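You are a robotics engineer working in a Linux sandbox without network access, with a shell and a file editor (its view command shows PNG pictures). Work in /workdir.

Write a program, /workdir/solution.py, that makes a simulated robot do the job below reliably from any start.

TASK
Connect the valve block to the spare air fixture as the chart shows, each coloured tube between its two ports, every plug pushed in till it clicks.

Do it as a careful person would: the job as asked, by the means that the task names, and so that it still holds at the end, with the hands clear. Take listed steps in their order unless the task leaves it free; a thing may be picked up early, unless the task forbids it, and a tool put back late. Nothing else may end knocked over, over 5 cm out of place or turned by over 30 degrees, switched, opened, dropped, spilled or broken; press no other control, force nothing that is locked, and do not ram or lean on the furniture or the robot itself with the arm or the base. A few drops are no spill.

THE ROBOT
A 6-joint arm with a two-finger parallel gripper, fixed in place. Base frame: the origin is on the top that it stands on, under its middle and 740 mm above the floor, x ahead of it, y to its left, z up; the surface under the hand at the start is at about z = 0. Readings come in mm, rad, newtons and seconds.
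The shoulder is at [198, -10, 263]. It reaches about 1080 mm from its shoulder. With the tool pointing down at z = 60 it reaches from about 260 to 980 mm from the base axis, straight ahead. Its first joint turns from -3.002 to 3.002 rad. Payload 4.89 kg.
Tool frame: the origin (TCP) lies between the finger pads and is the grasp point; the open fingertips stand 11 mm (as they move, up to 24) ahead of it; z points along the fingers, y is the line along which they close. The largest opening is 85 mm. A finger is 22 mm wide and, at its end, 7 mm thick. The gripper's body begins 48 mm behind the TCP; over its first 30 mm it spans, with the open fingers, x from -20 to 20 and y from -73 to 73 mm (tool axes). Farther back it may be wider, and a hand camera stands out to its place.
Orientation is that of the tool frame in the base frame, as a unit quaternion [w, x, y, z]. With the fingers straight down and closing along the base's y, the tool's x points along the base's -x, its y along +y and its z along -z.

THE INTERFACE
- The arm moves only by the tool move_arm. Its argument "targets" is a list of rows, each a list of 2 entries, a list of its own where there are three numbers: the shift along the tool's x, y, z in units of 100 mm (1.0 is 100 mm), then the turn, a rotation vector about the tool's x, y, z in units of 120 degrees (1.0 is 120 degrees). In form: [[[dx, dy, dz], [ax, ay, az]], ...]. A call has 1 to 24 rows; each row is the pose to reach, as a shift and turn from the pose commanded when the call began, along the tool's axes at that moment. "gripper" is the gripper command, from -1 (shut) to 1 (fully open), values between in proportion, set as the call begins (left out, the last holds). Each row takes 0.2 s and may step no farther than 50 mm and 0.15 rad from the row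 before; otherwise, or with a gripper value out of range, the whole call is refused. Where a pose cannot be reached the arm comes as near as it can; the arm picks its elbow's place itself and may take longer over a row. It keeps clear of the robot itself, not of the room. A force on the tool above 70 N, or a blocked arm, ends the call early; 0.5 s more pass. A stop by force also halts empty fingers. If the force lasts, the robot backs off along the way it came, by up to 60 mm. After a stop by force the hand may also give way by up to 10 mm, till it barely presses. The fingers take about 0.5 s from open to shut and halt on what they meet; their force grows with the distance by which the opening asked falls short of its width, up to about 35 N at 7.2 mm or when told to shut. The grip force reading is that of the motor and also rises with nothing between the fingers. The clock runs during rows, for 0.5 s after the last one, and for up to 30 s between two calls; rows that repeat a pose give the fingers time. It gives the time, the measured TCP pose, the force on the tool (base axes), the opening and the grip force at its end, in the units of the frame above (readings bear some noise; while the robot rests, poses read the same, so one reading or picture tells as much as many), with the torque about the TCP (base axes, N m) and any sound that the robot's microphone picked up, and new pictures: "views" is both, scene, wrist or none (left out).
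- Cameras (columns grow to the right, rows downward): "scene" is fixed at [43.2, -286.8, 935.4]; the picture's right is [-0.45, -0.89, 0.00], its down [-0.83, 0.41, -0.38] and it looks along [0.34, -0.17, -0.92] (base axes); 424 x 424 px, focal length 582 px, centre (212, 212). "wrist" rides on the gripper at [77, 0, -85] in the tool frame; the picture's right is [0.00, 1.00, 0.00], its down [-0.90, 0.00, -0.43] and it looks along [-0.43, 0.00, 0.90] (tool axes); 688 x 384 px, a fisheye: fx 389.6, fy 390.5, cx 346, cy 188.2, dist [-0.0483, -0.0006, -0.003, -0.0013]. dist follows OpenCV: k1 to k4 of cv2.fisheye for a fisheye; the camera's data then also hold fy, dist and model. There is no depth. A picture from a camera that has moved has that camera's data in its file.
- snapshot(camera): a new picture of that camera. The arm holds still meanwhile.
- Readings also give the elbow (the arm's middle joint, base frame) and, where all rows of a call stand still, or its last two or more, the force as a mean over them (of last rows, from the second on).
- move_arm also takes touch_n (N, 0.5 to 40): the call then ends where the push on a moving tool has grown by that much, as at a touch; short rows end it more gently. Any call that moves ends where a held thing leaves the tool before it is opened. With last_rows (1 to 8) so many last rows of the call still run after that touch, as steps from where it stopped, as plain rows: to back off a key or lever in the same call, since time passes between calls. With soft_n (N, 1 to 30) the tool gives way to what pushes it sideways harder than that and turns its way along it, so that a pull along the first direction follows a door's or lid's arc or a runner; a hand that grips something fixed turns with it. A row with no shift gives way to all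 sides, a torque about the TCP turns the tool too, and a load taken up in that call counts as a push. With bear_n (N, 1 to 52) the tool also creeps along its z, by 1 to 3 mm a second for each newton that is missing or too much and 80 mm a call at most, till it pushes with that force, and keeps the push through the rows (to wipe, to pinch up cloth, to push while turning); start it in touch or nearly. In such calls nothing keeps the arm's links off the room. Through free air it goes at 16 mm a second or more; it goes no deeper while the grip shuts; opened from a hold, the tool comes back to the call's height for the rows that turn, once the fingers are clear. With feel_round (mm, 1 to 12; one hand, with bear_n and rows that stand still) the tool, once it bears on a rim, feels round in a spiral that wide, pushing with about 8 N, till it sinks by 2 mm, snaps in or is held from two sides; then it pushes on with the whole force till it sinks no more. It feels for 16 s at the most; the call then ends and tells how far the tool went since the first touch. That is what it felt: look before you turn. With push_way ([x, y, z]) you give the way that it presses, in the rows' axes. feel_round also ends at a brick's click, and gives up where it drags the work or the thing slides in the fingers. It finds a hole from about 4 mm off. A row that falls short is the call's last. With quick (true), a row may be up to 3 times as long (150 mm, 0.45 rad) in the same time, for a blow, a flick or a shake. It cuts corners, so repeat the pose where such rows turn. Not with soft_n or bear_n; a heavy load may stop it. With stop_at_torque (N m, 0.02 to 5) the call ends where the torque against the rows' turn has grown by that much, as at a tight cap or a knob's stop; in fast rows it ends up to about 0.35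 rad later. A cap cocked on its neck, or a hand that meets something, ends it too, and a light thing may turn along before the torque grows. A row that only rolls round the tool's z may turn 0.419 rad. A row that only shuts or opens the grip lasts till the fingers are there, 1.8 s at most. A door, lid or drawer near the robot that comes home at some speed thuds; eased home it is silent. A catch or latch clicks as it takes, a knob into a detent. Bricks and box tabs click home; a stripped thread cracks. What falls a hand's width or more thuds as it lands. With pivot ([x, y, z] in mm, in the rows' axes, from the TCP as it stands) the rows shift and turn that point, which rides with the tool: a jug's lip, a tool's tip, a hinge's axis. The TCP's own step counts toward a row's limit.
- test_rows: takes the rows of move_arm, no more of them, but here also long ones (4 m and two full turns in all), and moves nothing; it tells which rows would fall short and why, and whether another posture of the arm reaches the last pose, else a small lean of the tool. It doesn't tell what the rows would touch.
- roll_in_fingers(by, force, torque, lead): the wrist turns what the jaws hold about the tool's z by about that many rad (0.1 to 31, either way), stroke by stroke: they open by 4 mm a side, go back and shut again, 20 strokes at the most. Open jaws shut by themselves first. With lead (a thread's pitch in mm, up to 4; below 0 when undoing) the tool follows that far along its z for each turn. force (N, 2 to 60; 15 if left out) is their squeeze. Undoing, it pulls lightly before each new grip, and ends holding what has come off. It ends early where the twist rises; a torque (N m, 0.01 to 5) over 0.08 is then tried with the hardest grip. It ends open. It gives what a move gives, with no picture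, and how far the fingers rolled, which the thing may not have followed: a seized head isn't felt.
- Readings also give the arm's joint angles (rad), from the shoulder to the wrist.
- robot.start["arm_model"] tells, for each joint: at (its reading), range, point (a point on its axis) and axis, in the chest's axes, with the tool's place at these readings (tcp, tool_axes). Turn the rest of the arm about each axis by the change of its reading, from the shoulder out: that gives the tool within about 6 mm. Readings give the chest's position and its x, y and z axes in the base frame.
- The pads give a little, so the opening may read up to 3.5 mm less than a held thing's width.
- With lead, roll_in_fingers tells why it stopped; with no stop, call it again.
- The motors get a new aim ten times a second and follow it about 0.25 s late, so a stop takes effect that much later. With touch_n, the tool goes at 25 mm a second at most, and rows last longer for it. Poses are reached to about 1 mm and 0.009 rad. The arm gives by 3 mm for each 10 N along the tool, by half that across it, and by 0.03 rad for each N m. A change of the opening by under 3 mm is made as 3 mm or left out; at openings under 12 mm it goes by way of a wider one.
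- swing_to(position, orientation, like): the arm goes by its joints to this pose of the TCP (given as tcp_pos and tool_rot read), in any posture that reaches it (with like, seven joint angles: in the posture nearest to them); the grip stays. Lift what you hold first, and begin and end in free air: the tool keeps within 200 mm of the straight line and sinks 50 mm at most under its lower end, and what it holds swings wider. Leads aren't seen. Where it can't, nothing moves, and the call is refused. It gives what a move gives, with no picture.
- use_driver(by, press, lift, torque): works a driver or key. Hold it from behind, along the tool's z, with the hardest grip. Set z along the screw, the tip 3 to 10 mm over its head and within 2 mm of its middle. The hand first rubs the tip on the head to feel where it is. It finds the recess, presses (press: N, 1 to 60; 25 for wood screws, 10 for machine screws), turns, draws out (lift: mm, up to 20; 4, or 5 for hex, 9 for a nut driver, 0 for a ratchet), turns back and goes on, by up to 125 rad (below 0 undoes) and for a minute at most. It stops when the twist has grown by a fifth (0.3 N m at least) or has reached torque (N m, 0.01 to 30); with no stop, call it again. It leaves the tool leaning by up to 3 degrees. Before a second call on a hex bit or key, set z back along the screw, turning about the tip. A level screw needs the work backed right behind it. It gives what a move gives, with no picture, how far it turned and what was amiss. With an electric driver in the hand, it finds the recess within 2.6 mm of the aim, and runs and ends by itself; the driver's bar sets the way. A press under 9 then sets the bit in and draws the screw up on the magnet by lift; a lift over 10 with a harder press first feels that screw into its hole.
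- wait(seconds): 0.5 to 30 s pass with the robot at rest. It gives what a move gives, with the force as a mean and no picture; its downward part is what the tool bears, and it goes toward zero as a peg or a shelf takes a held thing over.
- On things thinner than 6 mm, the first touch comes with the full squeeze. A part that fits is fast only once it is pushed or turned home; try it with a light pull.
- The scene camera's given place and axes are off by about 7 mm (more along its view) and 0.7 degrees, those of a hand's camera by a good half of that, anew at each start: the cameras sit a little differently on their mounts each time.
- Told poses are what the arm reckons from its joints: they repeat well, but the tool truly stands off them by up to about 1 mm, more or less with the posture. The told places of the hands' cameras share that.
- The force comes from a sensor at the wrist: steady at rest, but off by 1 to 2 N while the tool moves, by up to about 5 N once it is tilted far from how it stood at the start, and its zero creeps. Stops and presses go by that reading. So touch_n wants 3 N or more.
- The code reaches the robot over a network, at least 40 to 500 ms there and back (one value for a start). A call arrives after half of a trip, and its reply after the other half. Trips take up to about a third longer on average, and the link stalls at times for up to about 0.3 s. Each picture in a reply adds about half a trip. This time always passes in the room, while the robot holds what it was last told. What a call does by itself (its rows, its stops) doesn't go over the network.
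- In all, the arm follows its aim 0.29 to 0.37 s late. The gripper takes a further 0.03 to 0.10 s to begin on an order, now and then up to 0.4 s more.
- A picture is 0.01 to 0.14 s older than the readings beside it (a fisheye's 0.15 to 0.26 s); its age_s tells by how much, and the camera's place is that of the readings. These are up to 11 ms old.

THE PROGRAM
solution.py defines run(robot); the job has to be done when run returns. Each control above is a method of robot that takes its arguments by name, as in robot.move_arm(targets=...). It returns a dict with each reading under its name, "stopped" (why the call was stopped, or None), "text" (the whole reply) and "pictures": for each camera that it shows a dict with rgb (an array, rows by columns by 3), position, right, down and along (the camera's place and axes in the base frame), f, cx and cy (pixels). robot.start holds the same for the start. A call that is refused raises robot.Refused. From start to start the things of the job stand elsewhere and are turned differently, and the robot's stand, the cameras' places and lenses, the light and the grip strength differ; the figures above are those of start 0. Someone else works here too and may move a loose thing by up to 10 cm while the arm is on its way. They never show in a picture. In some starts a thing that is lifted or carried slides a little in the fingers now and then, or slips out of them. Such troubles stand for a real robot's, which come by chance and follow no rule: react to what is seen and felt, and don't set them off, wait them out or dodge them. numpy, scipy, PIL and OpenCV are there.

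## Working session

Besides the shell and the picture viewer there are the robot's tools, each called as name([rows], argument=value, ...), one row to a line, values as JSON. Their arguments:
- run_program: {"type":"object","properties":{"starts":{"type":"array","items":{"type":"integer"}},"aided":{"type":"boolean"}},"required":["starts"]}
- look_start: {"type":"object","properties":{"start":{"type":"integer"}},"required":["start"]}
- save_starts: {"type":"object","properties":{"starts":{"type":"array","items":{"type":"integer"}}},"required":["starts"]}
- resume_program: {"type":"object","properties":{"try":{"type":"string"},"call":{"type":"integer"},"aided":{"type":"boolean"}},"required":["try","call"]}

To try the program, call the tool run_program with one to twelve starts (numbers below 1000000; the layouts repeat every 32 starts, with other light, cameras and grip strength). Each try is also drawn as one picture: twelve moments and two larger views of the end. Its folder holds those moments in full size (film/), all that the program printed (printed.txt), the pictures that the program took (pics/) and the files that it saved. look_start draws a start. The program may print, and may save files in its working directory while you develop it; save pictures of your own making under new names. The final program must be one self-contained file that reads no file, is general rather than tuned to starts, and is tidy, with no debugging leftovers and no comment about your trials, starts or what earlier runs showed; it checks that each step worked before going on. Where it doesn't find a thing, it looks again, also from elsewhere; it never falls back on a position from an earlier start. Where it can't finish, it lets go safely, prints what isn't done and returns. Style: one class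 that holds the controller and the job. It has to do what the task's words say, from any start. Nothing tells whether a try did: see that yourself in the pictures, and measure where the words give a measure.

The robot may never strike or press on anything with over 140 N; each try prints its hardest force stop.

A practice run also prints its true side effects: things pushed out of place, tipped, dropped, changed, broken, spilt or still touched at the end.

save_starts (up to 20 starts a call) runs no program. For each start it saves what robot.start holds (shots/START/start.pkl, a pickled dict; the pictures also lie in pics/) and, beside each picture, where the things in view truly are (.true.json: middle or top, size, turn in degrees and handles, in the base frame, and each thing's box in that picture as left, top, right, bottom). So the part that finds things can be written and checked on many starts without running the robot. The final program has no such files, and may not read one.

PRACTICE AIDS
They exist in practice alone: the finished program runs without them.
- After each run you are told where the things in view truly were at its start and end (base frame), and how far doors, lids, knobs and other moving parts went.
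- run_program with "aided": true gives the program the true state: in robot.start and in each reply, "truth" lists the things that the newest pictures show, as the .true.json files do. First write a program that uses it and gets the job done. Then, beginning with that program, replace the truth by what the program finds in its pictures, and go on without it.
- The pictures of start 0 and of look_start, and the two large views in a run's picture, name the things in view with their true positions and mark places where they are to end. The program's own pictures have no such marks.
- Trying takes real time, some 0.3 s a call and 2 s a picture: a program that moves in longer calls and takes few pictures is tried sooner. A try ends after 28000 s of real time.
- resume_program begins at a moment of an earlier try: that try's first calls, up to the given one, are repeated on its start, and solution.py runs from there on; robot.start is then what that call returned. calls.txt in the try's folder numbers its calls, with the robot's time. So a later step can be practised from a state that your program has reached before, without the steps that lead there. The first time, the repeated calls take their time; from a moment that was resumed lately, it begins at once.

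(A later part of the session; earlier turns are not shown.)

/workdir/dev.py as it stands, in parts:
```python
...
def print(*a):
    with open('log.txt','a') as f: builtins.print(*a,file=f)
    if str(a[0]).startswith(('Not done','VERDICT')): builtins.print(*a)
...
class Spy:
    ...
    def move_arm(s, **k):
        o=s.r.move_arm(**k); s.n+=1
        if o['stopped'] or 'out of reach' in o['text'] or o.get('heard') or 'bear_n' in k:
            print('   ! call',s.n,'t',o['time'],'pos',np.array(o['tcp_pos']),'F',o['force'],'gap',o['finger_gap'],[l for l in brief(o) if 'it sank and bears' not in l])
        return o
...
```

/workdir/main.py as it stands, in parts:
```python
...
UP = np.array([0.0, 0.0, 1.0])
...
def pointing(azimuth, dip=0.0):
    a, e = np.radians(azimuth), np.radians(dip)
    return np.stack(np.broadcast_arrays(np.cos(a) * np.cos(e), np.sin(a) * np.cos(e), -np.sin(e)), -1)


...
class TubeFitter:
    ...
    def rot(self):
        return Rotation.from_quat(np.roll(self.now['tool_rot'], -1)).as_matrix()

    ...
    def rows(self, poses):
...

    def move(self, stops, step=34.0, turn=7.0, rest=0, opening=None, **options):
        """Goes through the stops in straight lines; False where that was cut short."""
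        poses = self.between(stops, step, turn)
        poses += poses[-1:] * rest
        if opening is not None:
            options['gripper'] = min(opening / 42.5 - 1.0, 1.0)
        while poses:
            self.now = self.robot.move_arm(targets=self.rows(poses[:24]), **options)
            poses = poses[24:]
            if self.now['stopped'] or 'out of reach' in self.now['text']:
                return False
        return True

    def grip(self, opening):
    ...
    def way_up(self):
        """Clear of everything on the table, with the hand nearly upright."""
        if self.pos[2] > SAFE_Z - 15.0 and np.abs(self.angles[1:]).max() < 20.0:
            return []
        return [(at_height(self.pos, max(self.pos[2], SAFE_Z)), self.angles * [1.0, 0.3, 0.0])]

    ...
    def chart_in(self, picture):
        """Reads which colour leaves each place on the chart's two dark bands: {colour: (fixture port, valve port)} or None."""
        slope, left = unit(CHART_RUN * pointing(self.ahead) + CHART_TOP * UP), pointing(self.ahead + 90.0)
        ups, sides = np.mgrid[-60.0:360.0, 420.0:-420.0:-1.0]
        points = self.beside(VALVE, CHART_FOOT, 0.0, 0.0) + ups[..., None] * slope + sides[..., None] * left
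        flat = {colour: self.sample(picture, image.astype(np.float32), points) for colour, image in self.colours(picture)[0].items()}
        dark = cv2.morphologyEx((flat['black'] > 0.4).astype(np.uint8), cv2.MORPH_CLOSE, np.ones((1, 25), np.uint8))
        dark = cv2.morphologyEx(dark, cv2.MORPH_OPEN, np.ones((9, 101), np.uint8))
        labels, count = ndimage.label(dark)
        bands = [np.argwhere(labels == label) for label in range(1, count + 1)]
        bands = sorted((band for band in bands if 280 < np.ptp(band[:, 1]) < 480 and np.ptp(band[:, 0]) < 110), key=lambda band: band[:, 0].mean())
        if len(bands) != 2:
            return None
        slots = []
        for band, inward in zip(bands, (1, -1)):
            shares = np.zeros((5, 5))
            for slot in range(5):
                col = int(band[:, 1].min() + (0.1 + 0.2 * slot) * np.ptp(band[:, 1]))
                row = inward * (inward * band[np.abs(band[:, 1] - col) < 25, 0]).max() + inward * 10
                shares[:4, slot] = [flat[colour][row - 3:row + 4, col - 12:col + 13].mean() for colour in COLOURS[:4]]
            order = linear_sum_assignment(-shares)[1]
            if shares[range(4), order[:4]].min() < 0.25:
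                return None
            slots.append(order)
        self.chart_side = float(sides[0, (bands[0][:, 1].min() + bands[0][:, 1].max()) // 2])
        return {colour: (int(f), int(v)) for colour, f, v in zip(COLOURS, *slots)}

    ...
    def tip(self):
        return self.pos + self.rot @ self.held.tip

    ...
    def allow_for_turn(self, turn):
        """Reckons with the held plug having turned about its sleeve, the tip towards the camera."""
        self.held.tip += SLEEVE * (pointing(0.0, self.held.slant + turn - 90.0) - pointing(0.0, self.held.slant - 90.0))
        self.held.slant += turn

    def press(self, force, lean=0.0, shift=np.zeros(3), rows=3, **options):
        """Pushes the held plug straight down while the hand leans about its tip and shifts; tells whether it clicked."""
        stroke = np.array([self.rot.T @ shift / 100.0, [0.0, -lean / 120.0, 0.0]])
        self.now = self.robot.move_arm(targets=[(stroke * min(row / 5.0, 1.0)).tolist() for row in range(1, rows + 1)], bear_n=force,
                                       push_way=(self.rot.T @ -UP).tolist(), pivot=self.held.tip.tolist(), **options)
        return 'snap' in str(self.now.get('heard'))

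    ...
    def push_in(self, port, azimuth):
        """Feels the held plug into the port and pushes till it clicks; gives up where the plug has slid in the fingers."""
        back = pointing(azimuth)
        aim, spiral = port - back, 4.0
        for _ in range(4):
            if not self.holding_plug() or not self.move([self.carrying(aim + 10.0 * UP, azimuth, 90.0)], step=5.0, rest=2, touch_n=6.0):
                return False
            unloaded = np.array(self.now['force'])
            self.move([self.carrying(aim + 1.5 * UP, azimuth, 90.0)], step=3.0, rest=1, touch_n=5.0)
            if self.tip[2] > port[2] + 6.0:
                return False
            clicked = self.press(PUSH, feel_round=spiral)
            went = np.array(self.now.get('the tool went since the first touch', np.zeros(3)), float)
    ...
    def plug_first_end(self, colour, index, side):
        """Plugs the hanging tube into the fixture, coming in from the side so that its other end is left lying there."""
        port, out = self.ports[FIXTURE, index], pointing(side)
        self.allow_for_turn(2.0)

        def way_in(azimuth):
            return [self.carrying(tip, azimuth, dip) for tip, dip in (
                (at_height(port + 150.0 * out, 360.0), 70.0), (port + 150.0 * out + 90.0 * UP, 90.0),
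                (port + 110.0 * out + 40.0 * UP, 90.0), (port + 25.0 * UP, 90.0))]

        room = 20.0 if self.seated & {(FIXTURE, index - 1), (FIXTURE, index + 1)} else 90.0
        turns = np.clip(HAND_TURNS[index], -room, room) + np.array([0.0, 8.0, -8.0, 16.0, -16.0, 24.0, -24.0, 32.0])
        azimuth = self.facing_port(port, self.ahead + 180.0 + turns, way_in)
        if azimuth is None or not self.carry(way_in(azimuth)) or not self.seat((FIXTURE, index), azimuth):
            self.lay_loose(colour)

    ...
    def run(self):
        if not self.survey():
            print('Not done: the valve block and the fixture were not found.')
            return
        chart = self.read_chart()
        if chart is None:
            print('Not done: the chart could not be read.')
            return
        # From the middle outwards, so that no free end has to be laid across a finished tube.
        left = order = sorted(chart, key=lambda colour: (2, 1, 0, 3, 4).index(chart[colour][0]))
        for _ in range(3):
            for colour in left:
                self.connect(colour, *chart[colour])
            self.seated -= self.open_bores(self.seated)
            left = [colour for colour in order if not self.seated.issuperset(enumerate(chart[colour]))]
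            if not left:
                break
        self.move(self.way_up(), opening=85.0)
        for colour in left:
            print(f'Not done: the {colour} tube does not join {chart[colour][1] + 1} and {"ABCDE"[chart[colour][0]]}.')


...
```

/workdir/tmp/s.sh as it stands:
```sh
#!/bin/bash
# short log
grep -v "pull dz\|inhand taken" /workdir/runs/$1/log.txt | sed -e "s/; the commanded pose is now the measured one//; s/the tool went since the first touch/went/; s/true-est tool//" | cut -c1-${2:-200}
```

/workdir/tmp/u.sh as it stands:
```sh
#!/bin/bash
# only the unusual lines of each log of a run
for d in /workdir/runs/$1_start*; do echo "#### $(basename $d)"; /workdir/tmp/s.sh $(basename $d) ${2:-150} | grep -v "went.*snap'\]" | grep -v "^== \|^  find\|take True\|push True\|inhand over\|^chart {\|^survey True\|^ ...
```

run_program(starts=[28,29,30,31], aided=true)

```text
start 28: the program ran to its end; ended at 833 s after 437 calls; force stops 0; side effects: none; picture: runs/051_start28/film.png
truly, at the start (base frame, mm): red air tube middle [223.0, -311.0, 4.0]; red plug middle [367.0, -299.0, 6.0], turned -84.0 degrees; red plug middle [80.0, -327.0, 6.0], turned -84.0 degrees; blue air tube middle [302.0, -662.0, 4.0]; blue plug middle [445.0, -647.0, 6.0], turned -85.0 degrees; blue plug middle [158.0, -672.0, 6.0], turned -85.0 degrees; yellow air tube middle [307.0, -325.0, 4.0]; yellow plug middle [449.0, -302.0, 6.0], turned -80.0 degrees; yellow plug middle [166.0, -353.0, 6.0], turned -80.0 degrees; black air tube middle [197.0, -715.0, 4.0]; black plug middle [330.0, -770.0, 6.0], turned -113.0 degrees; black plug middle [65.0, -656.0, 6.0], turned -113.0 degrees; white air tube middle [356.0, -193.0, 4.0]; white plug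 middle [497.0, -219.0, 6.0], turned -100.0 degrees; white plug middle [213.0, -171.0, 6.0], turned -100.0 degrees; tube chart middle [621.0, -502.0, 133.0], turned -89.0 degrees
truly, at the end (base frame, mm): red air tube middle [334.0, -448.0, 135.0]; red plug middle [385.0, -423.0, 63.0], turned -85.0 degrees; red plug middle [280.0, -459.0, 59.0], turned -70.0 degrees; blue air tube middle [339.0, -502.0, 133.0]; blue plug middle [385.0, -459.0, 63.0], turned -60.0 degrees; blue plug middle [280.0, -531.0, 59.0], turned -107.0 degrees; yellow air tube middle [337.0, -452.0, 134.0]; yellow plug middle [385.0, -495.0, 63.0], turned -133.0 degrees; yellow plug middle [280.0, -423.0, 59.0], turned -46.0 degrees; black air tube middle [336.0, -553.0, 136.0]; black plug middle [280.0, -567.0, 59.0], turned 75.0 degrees; black plug middle [385.0, -531.0, 63.0], turned 89.0 degrees; white air tube middle [338.0, -513.0, 129.0]; white plug middle [385.0, -567.0, 63.0], turned -110.0 degrees; white plug middle [280.0, -495.0, 59.0], turned 7.0 degrees; tube chart middle [621.0, -502.0, 133.0], turned -89.0 degrees
VERDICT ok

start 29: the program ran to its end; ended at 916 s after 500 calls; force stops 0; side effects: none; picture: runs/051_start29/film.png
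truly, at the start (base frame, mm): red air tube middle [223.0, -301.0, 4.0]; red plug middle [365.0, -273.0, 6.0], turned -78.0 degrees; red plug middle [83.0, -334.0, 6.0], turned -78.0 degrees; blue air tube middle [195.0, -618.0, 4.0]; blue plug middle [332.0, -655.0, 6.0], turned -96.0 degrees; blue plug middle [77.0, -541.0, 6.0], turned -133.0 degrees; yellow air tube middle [335.0, -316.0, 4.0]; yellow plug middle [479.0, -304.0, 6.0], turned -84.0 degrees; yellow plug middle [192.0, -333.0, 6.0], turned -84.0 degrees; black air tube middle [357.0, -738.0, 4.0]; black plug middle [499.0, -762.0, 6.0], turned -100.0 degrees; black plug middle [216.0, -711.0, 6.0], turned -100.0 degrees; white air tube middle [325.0, -215.0, 4.0]; white plug middle [467.0, -192.0, 6.0], turned -80.0 degrees; white plug middle [183.0, -242.0, 6.0], turned -80.0 degrees; tube chart middle [618.0, -485.0, 133.0], turned -90.0 degrees
truly, at the end (base frame, mm): red air tube middle [343.0, -457.0, 129.0]; red plug middle [280.0, -459.0, 59.0], turned 110.0 degrees; red plug middle [385.0, -423.0, 63.0], turned 72.0 degrees; blue air tube middle [340.0, -502.0, 133.0]; blue plug middle [385.0, -459.0, 63.0], turned -73.0 degrees; blue plug middle [280.0, -531.0, 59.0], turned -108.0 degrees; yellow air tube middle [339.0, -456.0, 132.0]; yellow plug middle [280.0, -423.0, 59.0], turned 135.0 degrees; yellow plug middle [385.0, -495.0, 63.0], turned 42.0 degrees; black air tube middle [336.0, -550.0, 137.0]; black plug middle [280.0, -567.0, 59.0], turned 104.0 degrees; black plug middle [385.0, -531.0, 64.0], turned 134.0 degrees; white air tube middle [335.0, -511.0, 126.0]; white plug middle [280.0, -495.0, 59.0], turned -129.0 degrees; white plug middle [385.0, -567.0, 63.0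], turned 104.0 degrees; tube chart middle [618.0, -485.0, 133.0], turned -90.0 degrees
VERDICT ok

start 30: the program ran to its end; ended at 1183 s after 568 calls; force stops 0; side effects: none; picture: runs/051_start30/film.png
truly, at the start (base frame, mm): red air tube middle [305.0, -328.0, 4.0]; red plug middle [447.0, -346.0, 6.0], turned -96.0 degrees; red plug middle [161.0, -314.0, 6.0], turned -96.0 degrees; blue air tube middle [261.0, -752.0, 4.0]; blue plug middle [398.0, -797.0, 6.0], turned -109.0 degrees; blue plug middle [126.0, -704.0, 6.0], turned -109.0 degrees; yellow air tube middle [204.0, -397.0, 4.0]; yellow plug middle [345.0, -365.0, 6.0], turned -76.0 degrees; yellow plug middle [65.0, -433.0, 6.0], turned -76.0 degrees; black air tube middle [324.0, -734.0, 5.0]; black plug middle [468.0, -721.0, 6.0], turned -86.0 degrees; black plug middle [181.0, -744.0, 7.0], turned -84.0 degrees; white air tube middle [218.0, -223.0, 4.0]; white plug middle [357.0, -187.0, 6.0], turned -75.0 degrees; white plug middle [80.0, -264.0, 6.0], turned -75.0 degrees
truly, at the end (base frame, mm): red air tube middle [336.0, -510.0, 131.0]; red plug middle [385.0, -473.0, 63.0], turned -103.0 degrees; red plug middle [280.0, -509.0, 59.0], turned -70.0 degrees; blue air tube middle [342.0, -549.0, 133.0]; blue plug middle [280.0, -581.0, 59.0], turned 73.0 degrees; blue plug middle [385.0, -509.0, 63.0], turned 76.0 degrees; yellow air tube middle [342.0, -499.0, 132.0]; yellow plug middle [385.0, -545.0, 63.0], turned -133.0 degrees; yellow plug middle [280.0, -473.0, 59.0], turned -61.0 degrees; black air tube middle [337.0, -607.0, 136.0]; black plug middle [385.0, -581.0, 63.0], turned -47.0 degrees; black plug middle [280.0, -617.0,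 59.0], turned -99.0 degrees; white air tube middle [337.0, -564.0, 129.0]; white plug middle [280.0, -545.0, 59.0], turned -174.0 degrees; white plug middle [385.0, -617.0, 63.0], turned 30.0 degrees; tube chart middle [613.0, -522.0, 133.0], turned -90.0 degrees
VERDICT [('black', 0)]

start 31: the program ran to its end; ended at 919 s after 465 calls; force stops 0; side effects: none; picture: runs/051_start31/film.png
truly, at the start (base frame, mm): red air tube middle [257.0, -285.0, 4.0]; red plug middle [398.0, -316.0, 6.0], turned -102.0 degrees; red plug middle [116.0, -258.0, 6.0], turned -102.0 degrees; blue air tube middle [348.0, -706.0, 4.0]; blue plug middle [492.0, -699.0, 6.0], turned -88.0 degrees; blue plug middle [204.0, -709.0, 6.0], turned -88.0 degrees; yellow air tube middle [261.0, -342.0, 4.0]; yellow plug middle [405.0, -354.0, 6.0], turned -94.0 degrees; yellow plug middle [117.0, -335.0, 6.0], turned -94.0 degrees; black air tube middle [305.0, -792.0, 4.0]; black plug middle [447.0, -820.0, 6.0], turned -102.0 degrees; black plug middle [165.0, -760.0, 6.0], turned -102.0 degrees; white air tube middle [322.0, -240.0, 4.0]; white plug middle [466.0, -242.0, 6.0], turned -90.0 degrees; white plug middle [178.0, -243.0, 6.0], turned -90.0 degrees
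truly, at the end (base frame, mm): red air tube middle [339.0, -507.0, 131.0]; red plug middle [280.0, -509.0, 59.0], turned 110.0 degrees; red plug middle [385.0, -473.0, 63.0], turned 73.0 degrees; blue air tube middle [340.0, -552.0, 133.0]; blue plug middle [280.0, -581.0, 59.0], turned -105.0 degrees; yellow air tube middle [338.0, -505.0, 134.0]; yellow plug middle [385.0, -545.0, 63.0], turned -133.0 degrees; yellow plug middle [280.0, -473.0, 59.0], turned -42.0 degrees; black air tube middle [336.0, -603.0, 136.0]; black plug middle [280.0, -617.0, 59.0], turned 74.0 degrees; black plug middle [385.0, -581.0, 63.0], turned 90.0 degrees; white air tube middle [338.0, -563.0, 128.0]; white plug middle [280.0, -545.0, 59.0], turned -172.0 degrees; white plug middle [385.0, -617.0, 63.0], turned 43.0 degrees; tube chart middle [623.0, -545.0, 133.0], turned -90.0 degrees
VERDICT ok
```

```bash
cd /workdir; tmp/u.sh 051 150 | grep -v "pull dz.*True" | grep -v "gap [0-9.]* \[\]$"
```

```text
#### 051_start28
   ! call 46 t 91.0 pos [ 265.9 -510.7   80.4] F [2.4, 1.4, 3.4] gap 13.9 ['went: [-0.7, 0.1, -4.7]']
  INJECT False [-0.3 -0.8 -8.6]
  LAY LOOSE [np.float64(230.0), np.float64(250.0), np.float64(270.0), np.float64(210.0), np.float64(-150.0)]
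  laid [ 355.4 -194.1    0. ] n 50
inspect n 58 t 107.9 1 struck set()
  UNPLUG (0, 2) n 58
   ! call 71 t 143.8 pos [ 270.5 -505.9   80.7] F [0.7, 1.3, 3.0] gap 13.6 ['went: [-0.1, -0.3, -8.2]']
   ! call 74 t 150.4 pos [ 270.2 -506.2   75.3] F [3.2, 1.2, 14.9] gap 13.6 ['heard: snap']
   ! call 107 t 209.8 pos [ 396.3 -570.1   89.1] F [-1.8, -4.0, 0.5] gap 13.3 ['went: [-0.2, -0.3, -6.2]']
  INJECT False [-0.5 -0.5 -4.7]
  LAY TIED
inspect n 118 t 225.1 1 struck set()
  UNPLUG (1, 4) n 118
   ! call 130 t 257.4 pos [ 396.3 -570.    84.1] F [-1.7, -4.3, 0.4] gap 13.9 ['went: [0.3, -0.2, -5.6]']
   ! call 131 t 259.6 pos [ 398.7 -570.5   78.6] F [-5.9, 0.3, 18.4] gap 13.9 ['heard: snap']
   ! call 226 t 422.3 pos [ 260.4 -428.4   81. ] F [1.4, 2.8, 3.2] gap 13.9 ['went: [-0.4, 0.0, -7.0]']
  INJECT False [-0.3 -0.4 -7.5]
  LAY LOOSE [np.float64(230.0), np.float64(250.0), np.float64(210.0), np.float64(190.0), np.float64(270.0)]
  laid [ 306.9 -328.5    0. ] n 230
inspect n 237 t 437.3 1 struck set()
  UNPLUG (0, 0) n 237
   ! call 250 t 473.0 pos [ 264.7 -426.3   81.6] F [0.9, 2.5, 3.1] gap 12.4 ['went: [-1.7, -0.1, -7.9]']
   ! call 254 t 481.8 pos [ 266.7 -426.1   76.2] F [-0.7, 3.4, 24.2] gap 12.1 ['heard: snap']
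   ! call 280 t 535.5 pos [ 399.4 -498.9   87.8] F [-0.5, -3.2, 0.3] gap 13.9 ['went: [-0.1, -0.1, -4.8]']
  INJECT False [-0.2 -0.5 -7.6]
  LAY TIED
inspect n 291 t 550.7 1 struck set()
  UNPLUG (1, 2) n 291
inspect n 433 t 825.4 10 struck set()
VERDICT ok
#### 051_start29
   ! call 46 t 97.9 pos [ 266.5 -511.2   80.5] F [0.2, -0.5, -0.7] gap 14.0 ['went: [-1.0, 0.5, -5.8]']
  INJECT False [-0.6  0.2 -8.3]
  LAY LOOSE [np.float64(250.0), np.float64(270.0), np.float64(230.0), np.float64(150.0), np.float64(210.0)]
  laid [ 324.7 -216.4    0. ] n 50
inspect n 58 t 114.3 1 struck set()
  UNPLUG (0, 2) n 58
   ! call 71 t 147.1 pos [ 271.2 -506.7   81.9] F [-1.2, -0.2, -0.1] gap 14.0 ['went: [-0.5, 0.0, -7.3]']
   ! call 74 t 153.6 pos [ 270.8 -507.4   75.5] F [-0.9, 3.9, 17.5] gap 13.6 ['heard: snap']
   ! call 106 t 213.6 pos [ 400.3 -571.1   93.8] F [2.2, 0.6, 1.2] gap 14.0 ['went: [-0.6, 1.0, -2.9]']
  INJECT False [-0.8  0.7 -1.3]
  LAY TIED
inspect n 117 t 228.0 1 struck {(1, 4)}
  UNPLUG (0, 2) n 148
   ! call 152 t 270.2 pos [ 267.8 -496.1  106.7] F [-0.4, -1.0, -3.0] gap 12.4 ['heard: pop']
inspect n 172 t 306.4 1 struck {(1, 4)}
   ! call 257 t 451.0 pos [ 397.3 -420.3   97. ] F [3.2, 1.4, 0.5] gap 12.4 ['stopped in row 4: the force on the tool changed by as much as was asked;
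   ! call 292 t 518.6 pos [ 263.3 -428.    81.5] F [-1.5, -1.3, -2.0] gap 14.0 ['went: [2.5, 0.8, -5.1]']
  INJECT False [ 2.7  1.3 -8. ]
  LAY LOOSE [np.float64(230.0), np.float64(250.0), np.float64(210.0), np.float64(150.0), np.float64(270.0)]
  laid [ 335.9 -316.9    0. ] n 296
inspect n 303 t 533.7 1 struck set()
  UNPLUG (0, 0) n 303
   ! call 316 t 568.8 pos [ 265.8 -427.3   79.6] F [-1.0, -1.2, -1.9] gap 12.0 ['went: [-1.0, 0.2, -8.4]']
   ! call 317 t 571.0 pos [ 263.8 -427.8   74.2] F [-1.2, 2.8, 16.8] gap 12.0 ['heard: snap']
   ! call 343 t 620.6 pos [ 400.9 -499.9   89.6] F [2.2, 0.9, 2.0] gap 12.4 ['went: [0.5, -0.2, -6.2]']
  INJECT False [ 0.4  0.4 -6.2]
  LAY TIED
inspect n 354 t 635.3 1 struck set()
  UNPLUG (1, 2) n 354
inspect n 496 t 908.4 10 struck set()
VERDICT ok
#### 051_start30
  ASIDE white
   ! call 38 t 72.6 pos [294.5 -33.4 229.4] F [0.0, 0.0, 0.4] gap 85.3 ["out of reach, approached as far as the arm can: row 6 (row 6: the arm would m
  LOOK got 2 (array([ 348.9, -190.1,    6.2]), np.float64(15.350605295985833), 315.0)
  LAY LOOSE [np.float64(-290.0), np.float64(-310.0), np.float64(270.0), np.float64(-270.0), np.float64(-250.0)]
  laid [ 294.3 -836.2    0. ] n 59
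   ! call 88 t 177.2 pos [ 266.9 -561.1   81.7] F [0.9, 0.6, 2.6] gap 14.0 ['went: [-2.0, 0.8, -7.5]']
  INJECT False [-1.6  0.3 -6.9]
  LAY LOOSE [np.float64(-310.0), np.float64(-290.0), np.float64(-270.0), np.float64(-250.0), np.float64(-230.0)]
  laid [ 244.7 -836.8    0. ] n 92
inspect n 100 t 195.9 1 struck set()
  UNPLUG (0, 2) n 100
   ! call 136 t 286.7 pos [ 403.3 -621.2   99.9] F [-0.2, -0.4, 0.4] gap 11.9 ['stopped in row 4: the force on the tool changed by as much as was aske
   ! call 137 t 297.4 pos [ 402.5 -621.4   91.2] F [-0.1, -0.7, 1.6] gap 11.9 ['went: [-1.0, 0.0, -8.6]']
  INJECT False [-2.1  0.2 -5.6]
  LAY TIED
inspect n 148 t 314.3 1 struck set()
  UNPLUG (1, 4) n 148
   ! call 194 t 412.9 pos [ 259.7 -516.7   81.1] F [1.0, 0.1, 1.7] gap 14.0 ['went: [-3.1, 0.5, -8.3]']
   ! call 198 t 422.1 pos [ 261.6 -516.1   74.7] F [0.5, 2.9, 23.9] gap 14.0 ['heard: snap']
   ! call 219 t 460.1 pos [ 433.3 -378.4  120.6] F [1.4, -0.5, 0.7] gap 0.0 ['stopped in row 6: the held thing left the tool']
  LAY TIED
   ! call 241 t 501.9 pos [ 394.  -471.    83.6] F [-1.0, -1.2, 1.9] gap 13.5 ['went: [-2.4, -1.1, -12.7]']
   ! call 245 t 517.5 pos [ 402.3 -468.3   89.5] F [-0.1, -1.4, 2.0] gap 12.4 ['went: [0.9, -0.5, -6.9]']
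   ! call 249 t 526.8 pos [ 399.8 -469.3   82.6] F [-2.0, 2.8, 22.8] gap 11.9 ['heard: snap']
   ! call 285 t 594.4 pos [ 261.2 -478.9   82.5] F [0.1, -0.7, 2.1] gap 14.0 ['went: [0.1, 0.7, -7.1]']
  INJECT False [ 0.7  1.1 -6.5]
  LAY LOOSE [np.float64(230.0), np.float64(250.0), np.float64(270.0), np.float64(210.0), np.float64(190.0)]
  laid [ 206.8 -398.     0. ] n 289
inspect n 296 t 610.9 1 struck set()
  UNPLUG (0, 0) n 296
   ! call 333 t 701.1 pos [ 397.9 -548.4   88.4] F [0.2, -1.4, 0.8] gap 13.5 ['went: [-0.5, -0.2, -5.7]']
  INJECT False [-0.7  0.1 -5.2]
  LAY TIED
inspect n 344 t 717.4 1 struck set()
  UNPLUG (1, 2) n 344
   ! call 357 t 753.0 pos [ 399.1 -549.    83.7] F [0.4, -1.2, 1.1] gap 12.4 ['went: [0.8, -0.4, -8.1]']
   ! call 358 t 755.3 pos [ 401.2 -549.5   78.6] F [-3.5, 4.6, 19.1] gap 12.4 ['heard: snap']
   ! call 387 t 805.4 pos [ 366.9 -788.1  114.6] F [-0.1, 0.0, 0.5] gap 0.0 ['stopped in row 5: the held thing left the tool']
   ! call 421 t 881.5 pos [ 259.7 -575.1   78.8] F [0.0, 0.3, 1.4] gap 14.0 ['went: [-4.1, 1.8, -10.0]']
   ! call 424 t 888.5 pos [ 259.7 -575.    71.9] F [3.5, 1.4, 17.1] gap 14.0 ['heard: snap']
   ! call 450 t 942.0 pos [ 398.3 -505.7  103. ] F [-0.5, -1.0, -0.4] gap 12.4 ['stopped in row 3: the force on the tool changed by as much as was ask
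  push False n 450 az 16 tip-port [-1.2 -0.2  8. ] ang [15.6 35.   0.2]
  LAY TIED
inspect n 463 t 970.4 1 struck {(1, 1)}
   ! call 483 t 1015.2 pos [ 404.3 -503.7   89.3] F [-1.0, -1.3, 0.7] gap 11.9 ['went: [1.1, 0.4, -6.2]']
   ! call 484 t 1017.7 pos [ 406.9 -503.6   81.1] F [0.0, 0.1, 9.9] gap 11.9 ['heard: snap']
   ! call 521 t 1090.3 pos [ 258.2 -611.3   80.6] F [0.9, 0.6, 1.6] gap 14.0 ['went: [-4.5, 2.0, -8.8]']
   ! call 525 t 1099.6 pos [ 260.7 -612.    73.4] F [-1.1, 2.8, 23.3] gap 14.0 ['heard: snap']
inspect n 564 t 1174.6 10 struck set()
VERDICT [('black', 0)]
#### 051_start31
   ! call 35 t 65.8 pos [ 447.5 -242.3   29.2] F [-3.4, -0.8, -0.4] gap 23.5 ["out of reach, approached as far as the arm can: row 7 (row 7: the arm w
  take False n 37 slant 45.0 kind (45.0, 0, 0.0) depth 5.3 open 24.0 w 13.0 clut 0.0 gap 23.5 
   ! call 77 t 148.9 pos [ 265.9 -559.6   77.8] F [0.5, -0.2, 2.3] gap 14.1 ['went: [-1.1, 0.9, -5.7]']
  INJECT False [-0.8  0.4 -9.3]
  LAY LOOSE [np.float64(150.0), np.float64(170.0), np.float64(250.0), np.float64(270.0), np.float64(190.0)]
  laid [ 321.6 -247.1    0. ] n 81
inspect n 89 t 166.1 1 struck set()
  UNPLUG (0, 2) n 89
   ! call 101 t 198.4 pos [ 270.9 -555.4   81.1] F [0.1, 0.4, 2.7] gap 13.7 ['went: [-0.3, -0.4, -8.2]']
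   ! call 104 t 204.9 pos [ 270.8 -555.6   75.2] F [0.9, 4.6, 18.2] gap 13.7 ['heard: snap']
   ! call 132 t 265.1 pos [ 400.4 -620.7   84.2] F [5.3, 0.9, 1.9] gap 12.4 ['went: [2.3, -1.1, -5.8]']
  INJECT False [ 0.9 -0.7 -9.7]
  LAY TIED
inspect n 143 t 279.9 1 struck set()
  UNPLUG (1, 4) n 143
   ! call 214 t 422.5 pos [ 398.5 -468.3   85.7] F [1.5, -0.8, 2.2] gap 12.4 ['went: [1.2, 0.6, -6.0]']
   ! call 215 t 424.7 pos [ 400.8 -468.3   79.9] F [0.0, 3.4, 16.7] gap 12.4 ['heard: snap']
   ! call 250 t 494.8 pos [ 262.7 -476.8   79.9] F [-8.9, 7.6, 10.1] gap 12.0 ['went: [2.0, 0.9, -7.0]']
  INJECT False [ 2.3  1.1 -9.4]
  LAY LOOSE [np.float64(270.0), np.float64(150.0), np.float64(250.0), np.float64(170.0), np.float64(230.0)]
  laid [ 261.2 -341.     0. ] n 254
inspect n 261 t 510.3 1 struck set()
  UNPLUG (0, 0) n 261
   ! call 298 t 595.8 pos [ 397.2 -547.2   87.9] F [2.8, 0.0, 2.8] gap 13.7 ['went: [-0.4, 0.0, -7.5]']
  INJECT False [ 0.2 -0.6 -6.6]
  LAY TIED
inspect n 309 t 610.6 1 struck set()
  UNPLUG (1, 2) n 309
   ! call 356 t 707.2 pos [ 260.2 -573.8   79.6] F [-4.0, -1.2, 0.1] gap 14.1 ['went: [-2.9, 1.7, -10.1]']
   ! call 357 t 709.4 pos [ 259.7 -573.4   72.8] F [-0.6, -2.0, 13.5] gap 14.1 ['heard: snap']
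   ! call 420 t 834.7 pos [ 259.1 -610.8   79.9] F [-4.1, -1.2, -0.1] gap 14.1 ['went: [-2.9, 1.7, -9.7]']
   ! call 423 t 841.2 pos [ 258.9 -610.8   73. ] F [-0.5, 0.4, 19.9] gap 14.1 ['heard: snap']
   ! call 449 t 890.3 pos [ 396.9 -576.6   99.7] F [1.3, 0.3, 2.2] gap 13.7 ['stopped in row 4: the force on the tool changed by as much as was asked;
inspect n 461 t 911.2 10 struck set()
VERDICT ok
```

```bash
cd /workdir; grep -h "out of reach" runs/051_*/log.txt runs/042_*/log.txt runs/050_*/log.txt| cut -c1-260; sed -n 3,22p runs/051_start31/log.txt | cut -c1-200; sed -n 28,40p runs/051_start31/calls.txt | cut -c1-300; sed -n 3,22p runs/051_start30/log.txt | cut -c1-200
```

```text
   ! call 38 t 72.6 pos [294.5 -33.4 229.4] F [0.0, 0.0, 0.4] gap 85.3 ["out of reach, approached as far as the arm can: row 6 (row 6: the arm would meet the robot's body; short by 5."]
   ! call 35 t 65.8 pos [ 447.5 -242.3   29.2] F [-3.4, -0.8, -0.4] gap 23.5 ["out of reach, approached as far as the arm can: row 7 (row 7: the arm would meet the robot's body; short by 3."]
== first white n 16 t 36.1
  find 2 white 330.0 n 23  0.96 [ 457. -241.    6.    0.    0.] err [-1.3  1.3  0.2] dip 0 | 0.88 [ 185. -244.    6.  181.    0.] err [-0.5 -0.7  0.2] dip 0 
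    plan [ 185. -244.    6.  181.    0.] None
  find 3 white 40.0 n 31  0.99 [ 457. -242.    6.    0.    0.] err [-0.9 -0.2  0.2] dip 0 
   ! call 35 t 65.8 pos [ 447.5 -242.3   29.2] F [-3.4, -0.8, -0.4] gap 23.5 ["out of reach, approached as far as the arm can: row 7 (row 7: the arm would meet the robot's body; short by 3."]
  take False n 37 slant 45.0 kind (45.0, 0, 0.0) depth 5.3 open 24.0 w 13.0 clut 0.0 gap 23.5 
== first white n 37 t 69.2
  find 4 white 330.0 n 44  0.93 [ 457. -241.   10.   -2.   10.] err [-1.5  1.1  2.5] dip 10 | 0.76 [ 187. -244.    8.  175.  -38.] err [2.8 0.  7.2] dip 38 
  find 5 white 40.0 n 55  0.95 [ 186. -242.    6.  181.    0.] err [0.1 0.7 0.2] dip 0 
    plan [ 186. -242.    6.  181.    0.] None
  find 6 white 40.0 n 63  0.99 [ 457. -242.    6.    0.    0.] err [-0.9 -0.3  0.2] dip 0 
  take True n 68 slant 52.0 kind (52.0, 0, 0.0) depth 5.3 open 24.0 w 13.0 clut 0.0 gap 14.1 [15.6 -0.  37.4]
   ! call 77 t 148.9 pos [ 265.9 -559.6   77.8] F [0.5, -0.2, 2.3] gap 14.1 ['the tool went since the first touch: [-1.1, 0.9, -5.7]']
  INJECT False [-0.8  0.4 -9.3]
  LAY LOOSE [np.float64(150.0), np.float64(170.0), np.float64(250.0), np.float64(270.0), np.float64(190.0)]
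  laid [ 321.6 -247.1    0. ] n 81
inspect n 89 t 166.1 1 struck set()
  UNPLUG (0, 2) n 89
    inhand over n 98 true-est tool [-0.1 -0.6 -2. ] tilt 3 est 0
   ! call 101 t 198.4 pos [ 270.9 -555.4   81.1] F [0.1, 0.4, 2.7] gap 13.7 ['the tool went since the first touch: [-0.3, -0.4, -8.2]']
28 55.1 s move_arm
29 55.1 s snapshot
30 57.4 s move_arm
31 57.4 s snapshot
32 60.0 s test_rows
33 63.3 s move_arm
34 63.4 s snapshot
35 65.8 s move_arm
36 67.2 s move_arm
37 69.2 s move_arm
38 69.2 s test_rows
39 73.0 s move_arm
40 73.1 s snapshot
== first white n 16 t 37.7
  find 2 white 330.0 n 23  0.78 [ 349. -190.    6.   15.   -0.] err [-0.3 -0.9  0.2] dip 0 | 0.66 [  90. -265.    6.  197.   -0.] err [ 2.5 -3.4  0.2] dip 0 
    plan [ 349. -190.    6.   15.   -0.] None
    plan [  90. -265.    6.  197.   -0.] None
  ASIDE white
   ! call 38 t 72.6 pos [294.5 -33.4 229.4] F [0.0, 0.0, 0.4] gap 85.3 ["out of reach, approached as far as the arm can: row 6 (row 6: the arm would meet the robot's body; short by 5."]
  LOOK got 2 (array([ 348.9, -190.1,    6.2]), np.float64(15.350605295985833), 315.0)
  find 3 white 40.0 n 38  1.00 [ 349. -192.    6.   15.   -0.] err [ 0.2 -2.5  0.2] dip 0 
    plan [ 257. -214.    3.    9.    0.] None
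    plan [ 238. -218.    3.   11.    0.] None
  take True n 48 slant 90.0 kind (90.0, 0, 0.0) depth 2.2 open 17.0 w 6.0 clut 0.0 gap 4.9 [28.6 -0.  21.7]
  LAY LOOSE [np.float64(-290.0), np.float64(-310.0), np.float64(270.0), np.float64(-270.0), np.float64(-250.0)]
  laid [ 294.3 -836.2    0. ] n 59
== first white n 59 t 111.5
  find 4 white 330.0 n 66  0.85 [ 110. -840.    6.  181.    0.] err [ 3.8 -2.4  0.2] dip 0 | 0.80 [ 378. -818.    6.    7.   -0.] err [1.4 0.9 0.2] dip 0 
    plan [ 110. -840.    6.  181.    0.] 6.1
    plan [ 378. -818.    6.    7.   -0.] 6.3
  find 5 white 40.0 n 75  0.89 [ 107. -839.    6.  181.   -0.] err [ 0.9 -0.7  0.2] dip 0 
  take True n 80 slant 45.0 kind (45.0, 0, 0.0) depth 5.3 open 24.0 w 13.0 clut 0.0 gap 14.0 [12.5  0.  39.6]
   ! call 88 t 177.2 pos [ 266.9 -561.1   81.7] F [0.9, 0.6, 2.6] gap 14.0 ['the tool went since the first touch: [-2.0, 0.8, -7.5]']
```

View /workdir/runs/051_start30/film.png

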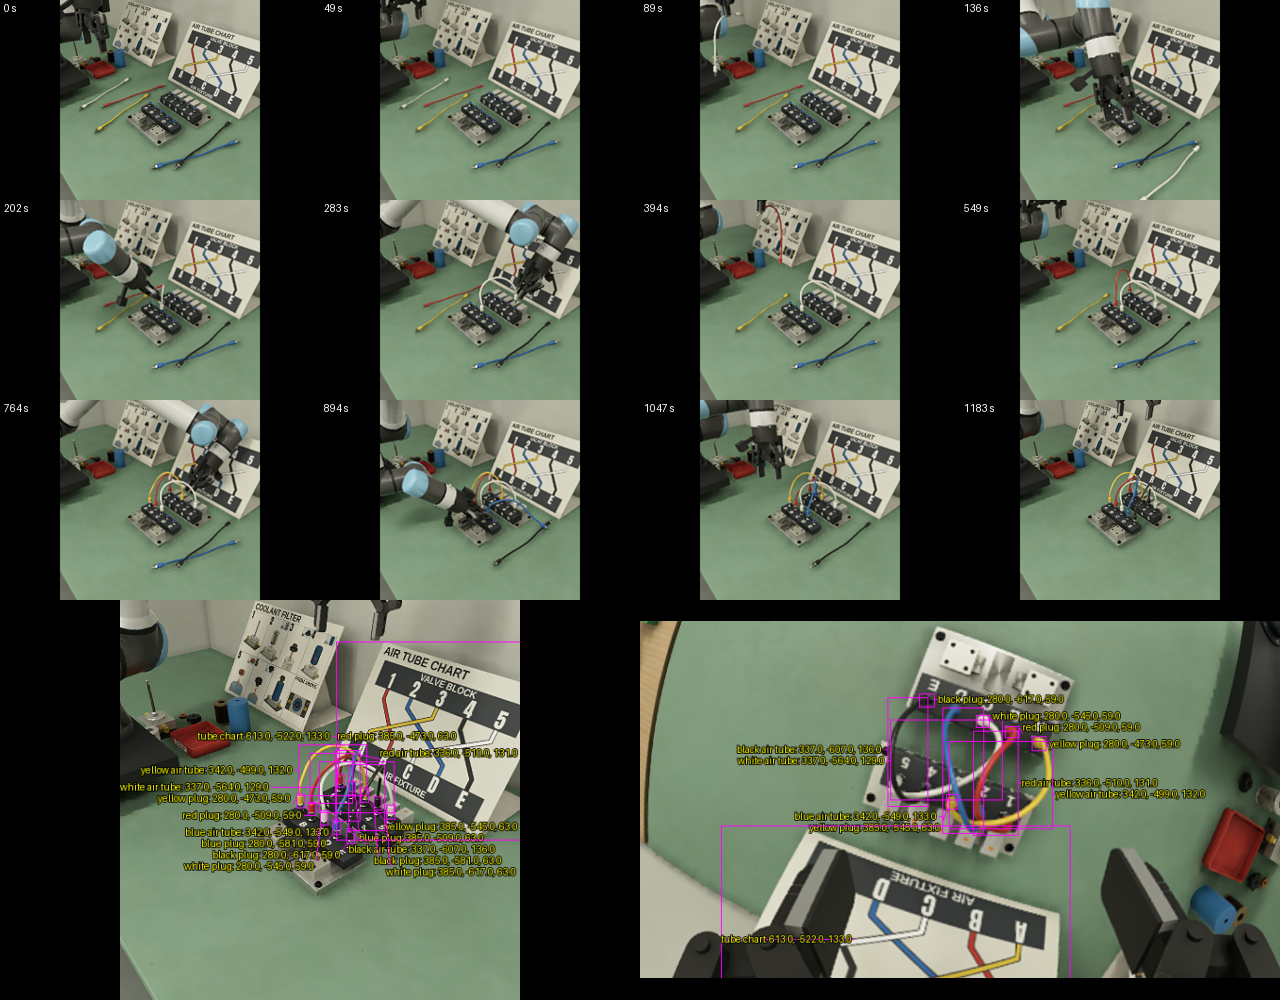

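```bash
cd /workdir; python3 tmp/st.py 042; python3 - <<'EOF'
import re,glob,numpy as np
np.set_printoptions(precision=1,suppress=True,linewidth=200)
for run in ('042','050','051'):
  for f in sorted(glob.glob(f'runs/{run}*/log.txt')):
    L=open(f).read().split('\n'); out=[]; sl=None
    for i,l in enumerate(L):
        m=re.search(r'take True.*slant (\S+)',l)
        if m: sl=float(m.group(1))
        if 'UNPLUG' in l: sl=None
        m=re.search(r'inhand over.*\[(.*)\] tilt (\d+)',l)
        if m and sl and sl>40:
            e=np.array(m.group(1).split(),float); s=np.radians(sl); perp=e@[np.cos(s),0,-np.sin(s)]
            w=next(x for x in L[i+1:] if 'first touch' in x); p=next(x for x in L[i+1:] if x.startswith('  push'))
            az=np.radians(float(re.search(r'az (\S+)',p).group(1))); went=np.array(eval(re.search(r'touch: (\[.*?\])',w).group(1)))
            out.append('%4.1f t%s b%4.1f s%4.1f g%s %s'%(perp,m.group(2),went[:2]@[np.cos(az),np.sin(az)],went[:2]@[-np.sin(az),np.cos(az)],re.search(r'gap (\d+)',w).group(1),'ok ' if 'snap' in w else 'JAM'))
    print(f[5:16],' | '.join(out[:6]))
EOF
```

```text
45 39 perp y along tilt calls ok back side z dlean spin skew
clean 30 mean [  0.1   0.1   0.3   1.2   1.    1.   -0.2  -0.1 -13.2   0.4   0.    0. ] sd [0.5 0.4 1.  0.8 0.  0.  0.7 0.4 0.9 0.2 0.  0. ]
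[[  1.4  -0.3  -0.1   3.   14.    0.   -4.5   0.8 -17.1  -0.5   0.    0. ]
 [  0.4  -0.1  -0.1   3.    2.    1.   -1.    0.6 -13.4   0.9   0.    0. ]
 [  1.2   0.4   1.8   1.    4.    1.    1.1  -0.5 -13.1   0.8   0.    0. ]
 [  1.9   0.7  -0.5   7.    7.    1.   -3.3   0.1 -15.2   1.    0.    0. ]
 [  0.6   0.3  -0.1   7.    5.    0.   10.    1.2 -18.9   0.    0.    0. ]
 [ -0.4   0.1   5.  103.    7.    0.    1.3  -2.6 -17.6   0.5   0.    0. ]
 [  0.9   0.3   0.4   1.    2.    1.    0.3  -0.2 -13.6   0.3   0.    0. ]
 [ -0.8   0.2  -1.3   1.    3.    1.   -0.9  -0.5 -13.   -0.1   0.    0. ]
 [  0.6   0.4   0.4   2.    3.    1.   -2.3  -0.5 -14.    0.7   0.    0. ]]
35 41 perp y along tilt calls ok back side z dlean spin skew
clean 24 mean [ -0.7  -0.2   0.4   2.3   1.    1.    0.2   0.  -13.1   0.7  -0.6   0. ] sd [0.9 0.3 1.  0.7 0.  0.  0.9 0.5 1.  0.4 6.8 3.5]
[[ -0.4   0.3   0.9   3.    2.    1.    1.   -0.3 -12.7   1.1   0.    0. ]
 [ -2.3  -0.5   0.3   5.    2.    1.    1.1  -0.8 -13.5   0.9   0.    0. ]
 [  0.2  -0.6   1.4   4.    2.    1.    0.9   0.1 -11.7   1.    0.    0. ]
 [ -0.8  -0.3   0.6   4.    2.    1.    0.9   0.1 -13.3   1.4   0.    0. ]
 [ -2.8   0.1  -1.5   4.    2.    1.    2.2   1.  -14.9   0.3  15.  -12. ]
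 [  0.1   0.3   1.8   3.    2.    1.    0.1   0.4 -12.3   1.1   0.    0. ]
 [ -0.4  -0.5  -0.4   4.    2.    1.   -0.2   0.6 -13.8   1.3   0.    0. ]
 [ -0.9  -0.7  -0.8   3.    2.    1.    2.    0.6 -15.2   0.4   0.    0. ]
 [ -1.5  -0.8   0.4   4.    2.    1.   -0.4   0.2 -13.7   1.6   0.    0. ]
 [ -1.9  -0.1  -0.7   4.    2.    1.    0.8   0.3 -14.8   1.5   0.    0. ]
 [ -1.   -0.4   1.    3.    2.    1.    0.5   0.1 -13.    0.8   0.    0. ]
 [ -1.8   0.   -0.7   3.    2.    1.    1.9   0.2 -14.2   1.1   0.    0. ]
 [ -0.4  -0.5   1.8   3.    2.    1.    0.8   0.2 -10.1   0.5   0.    0. ]
 [  0.1  -0.    1.6   4.    2.    1.    1.5  -0.5 -11.8   1.2   0.    0. ]
 [ -5.3  -0.1   6.    5.    1.    0.    0.3  -0.1   6.6  -0.1   0.    0. ]
 [ -0.3  -0.5   1.9   4.    2.    1.    1.6   0.1 -10.8  -0.4   0.    0. ]
 [ -1.1   0.2  -0.2   3.    2.    1.    2.2  -0.3 -13.2   0.1   0.    0. ]]
042_start11  1.8 t8 b 4.9 s-4.3 g13 JAM |  0.6 t1 b 0.3 s-0.1 g13 ok  |  1.0 t4 b-1.2 s 0.2 g13 ok  |  1.4 t3 b 3.1 s 2.3 g13 JAM | -0.3 t1 b 0.2 s-0.2 g13 ok  |  0.4 t3 b-1.4 s 0.1 g13 JAM
042_start12  0.4 t0 b-0.6 s-0.1 g14 ok  |  0.4 t1 b-0.0 s-0.6 g14 ok  |  0.1 t1 b 0.1 s-0.3 g14 ok  |  1.2 t1 b 1.2 s-0.4 g14 JAM |  0.1 t0 b 0.2 s-0.1 g14 ok 
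042_start13 -0.2 t1 b-0.0 s-0.4 g14 ok  |  0.6 t0 b 0.3 s-0.3 g14 ok  | -0.4 t1 b 0.5 s-0.4 g14 ok  | -0.4 t1 b 0.5 s-0.4 g14 ok  | -0.2 t1 b 0.3 s-0.3 g14 ok 
042_start14 -0.1 t3 b-0.1 s-0.5 g14 ok  |  1.9 t7 b 5.9 s 0.6 g13 JAM |  0.2 t3 b-0.1 s 0.0 g14 ok  |  0.5 t1 b-0.1 s-0.3 g14 ok  |  0.6 t1 b-0.3 s 0.0 g14 ok 
042_start16 -0.6 t1 b 0.6 s-0.8 g14 ok  |  0.2 t1 b 0.3 s-0.1 g14 ok  | -0.2 t1 b 0.4 s-0.2 g14 ok  |  1.3 t1 b 0.4 s 0.3 g14 ok  |  0.8 t1 b-0.1 s-0.2 g14 ok 
042_start17  0.1 t2 b 0.3 s-0.2 g14 ok  | -0.4 t1 b 0.6 s-0.6 g14 ok  |  0.6 t1 b 0.3 s-0.3 g14 ok  | -0.1 t0 b 0.7 s-0.1 g14 ok  |  0.4 t1 b 0.7 s-0.2 g14 ok 
042_start18 -0.4 t1 b 0.3 s-0.2 g14 ok  |  0.6 t7 b 3.2 s 0.5 g14 JAM |  0.1 t1 b-0.1 s-0.8 g14 ok  |  0.1 t1 b 0.4 s-0.2 g14 ok  | -0.1 t1 b 0.3 s-0.2 g14 ok  | -0.4 t103 b-0.0 s 0.8 g12 JAM
042_start19  0.5 t5 b-5.9 s 0.0 g12 JAM | -0.8 t1 b 0.2 s-0.5 g14 JAM |  0.6 t2 b 5.6 s 0.6 g14 JAM | -0.7 t1 b 1.2 s-1.8 g14 ok  | -0.1 t1 b 0.2 s-1.1 g14 ok 
050_start20 -0.1 t1 b 2.9 s-0.4 g14 ok  | -0.4 t1 b 3.2 s-0.5 g14 ok  | -0.9 t1 b-4.1 s-1.2 g12 JAM |  0.1 t1 b 3.4 s 0.4 g14 ok  | -0.4 t1 b 1.8 s 0.2 g14 ok 
050_start21 -0.4 t1 b 0.7 s 0.3 g14 ok  | -0.9 t1 b 0.3 s-0.0 g14 ok  |  0.1 t2 b 0.4 s-0.3 g14 ok  | -0.8 t2 b 0.2 s 0.3 g14 ok  | -0.6 t1 b 0.3 s 0.1 g14 ok 
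050_start22 -1.8 t1 b 3.7 s 0.4 g14 ok  | -1.1 t1 b 2.9 s 1.2 g14 JAM | -1.5 t2 b 3.1 s 1.4 g14 ok  | -0.9 t1 b 0.4 s 0.0 g14 ok  | -0.8 t1 b 0.7 s 0.5 g14 ok 
050_start23 -0.1 t1 b-2.9 s 0.8 g13 JAM |  0.1 t1 b-0.1 s 0.1 g13 ok  | -0.8 t1 b 0.8 s-0.2 g13 JAM | -0.1 t1 b 0.6 s-0.0 g13 JAM | -0.4 t2 b 0.3 s-0.1 g13 ok 
050_start24  0.0 t2 b 3.1 s-0.7 g13 JAM | -0.4 t1 b 1.8 s 0.4 g13 ok  |  0.0 t2 b 1.1 s-0.1 g13 ok  |  0.0 t2 b 0.5 s 1.3 g13 JAM | -0.1 t2 b 2.5 s 0.9 g13 ok 
050_start25  0.1 t0 b 0.3 s-0.3 g13 ok  | -0.8 t1 b 0.6 s-1.0 g13 ok  |  0.4 t1 b 0.4 s-0.2 g13 ok  |  0.6 t2 b 1.2 s-0.7 g13 ok  |  0.0 t2 b 3.7 s-0.0 g13 JAM
050_start26 -0.6 t2 b 0.0 s 0.3 g14 ok  | -0.9 t2 b-0.0 s-0.3 g14 ok  |  0.1 t2 b-0.0 s-0.4 g14 ok  |  1.1 t1 b 0.7 s-0.2 g14 ok  |  1.1 t2 b 1.2 s 0.0 g14 ok 
050_start27 -0.6 t2 b 3.9 s 0.2 g13 JAM | -0.4 t1 b 1.7 s 0.3 g13 ok  |  0.7 t1 b 3.1 s-0.5 g13 JAM |  1.1 t2 b 0.7 s 0.2 g13 ok  |  1.4 t2 b 0.6 s-0.0 g13 ok 
051_start28  0.4 t2 b 0.1 s-0.4 g13 ok  | -0.1 t2 b 1.1 s-0.1 g13 ok  |  0.1 t1 b 1.0 s 0.2 g13 ok 
051_start29  0.6 t2 b 0.1 s-0.8 g14 ok  |  1.4 t1 b 0.8 s-0.7 g14 ok  |  2.7 t3 b-0.8 s-0.6 g12 ok 
051_start30 -0.4 t2 b 2.7 s-1.6 g14 JAM | -0.5 t2 b 4.4 s-0.5 g14 JAM |  0.4 t2 b 4.9 s-0.9 g14 JAM
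051_start31  1.0 t2 b 0.5 s-0.6 g14 ok  | -0.7 t1 b 3.3 s-0.7 g14 JAM | -0.3 t2 b 3.2 s-0.9 g14 JAM
```

```bash
cd /workdir; python3 - <<'EOF'
s=open('main.py').read()
def rep(a,b,n=1):
    global s
    assert s.count(a)==n,(a,s.count(a))
    s=s.replace(a,b)
rep("        self.allow_for_turn(2.0)\n\n        def way_in","\n        def way_in")
rep('''        back = pointing(azimuth)
        aim, spiral = port - back, 4.0
''','''        back, aim, spiral = pointing(azimuth), port, 4.0
        # The tube's drag turns a plug a little between the pads.
        self.allow_for_turn(2.0)
''')
rep('''    def move(self, stops, step=34.0''','''    def command(self, rows, **options):
        """One call of the arm; False where it was refused or cut short."""
        try:
            self.now = self.robot.move_arm(targets=rows, **options)
        except self.robot.Refused:
            return False
        return not self.now['stopped'] and 'out of reach' not in self.now['text']

    def move(self, stops, step=34.0''')
rep('''        while poses:
            self.now = self.robot.move_arm(targets=self.rows(poses[:24]), **options)
            poses = poses[24:]
            if self.now['stopped'] or 'out of reach' in self.now['text']:
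                return False
        return True
''','''        return all(self.command(self.rows(poses[first:first + 24]), **options) for first in range(0, len(poses), 24))
''')
rep('''        self.now = self.robot.move_arm(targets=[(stroke * min(row / 5.0, 1.0)).tolist() for row in range(1, rows + 1)], bear_n=force,
                                       push_way=(self.rot.T @ -UP).tolist(), pivot=self.held.tip.tolist(), **options)
''','''        self.command([(stroke * min(row / 5.0, 1.0)).tolist() for row in range(1, rows + 1)], bear_n=force,
                     push_way=(self.rot.T @ -UP).tolist(), pivot=self.held.tip.tolist(), **options)
''')
rep("col - 12:col + 13].mean() for colour","col - 12:col + 13].sum() / (7 * 25) for colour")
rep("        self.move(self.way_up(), opening=85.0)\n        for colour in left","        for colour in left")
open('main.py','w').write(s)
EOF
python3 -m pyflakes main.py 2>&1 | head; awk '{ if (length($0)>150) print FILENAME": "FNR": "length($0) }' main.py; grep -n -i "start\b\|trial\|run \|debug\|truth" main.py
```

```text
python3.13: No module named pyflakes
main.py: 854: 154
102:        self.now = robot.start
313:        slope = unit(CHART_RUN * level[0] + CHART_TOP * UP)
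421:        rows = self.find_rows(self.robot.start['pictures']['scene'])
443:        slope, left = unit(CHART_RUN * pointing(self.ahead) + CHART_TOP * UP), pointing(self.ahead + 90.0)
705:        routes = [[self.carrying(tip + 40.0 * UP, azimuth, 0.0), self.carrying(tip + 120.0 * UP + 0.3 * run * back, azimuth, 0.3 * upright),
706:                   self.carrying(at_height(tip + run * back, 360.0), azimuth, 0.8 * upright)] for run in (120.0, 40.0, -40.0)]
851:        start = nearest_turn(bearing(self.tip - anchor), self.ahead)
854:            self.carrying(at_height(anchor + radius * pointing(start + part * (azimuth - start)), z), self.heading + part * (azimuth - self.heading), dip)
```

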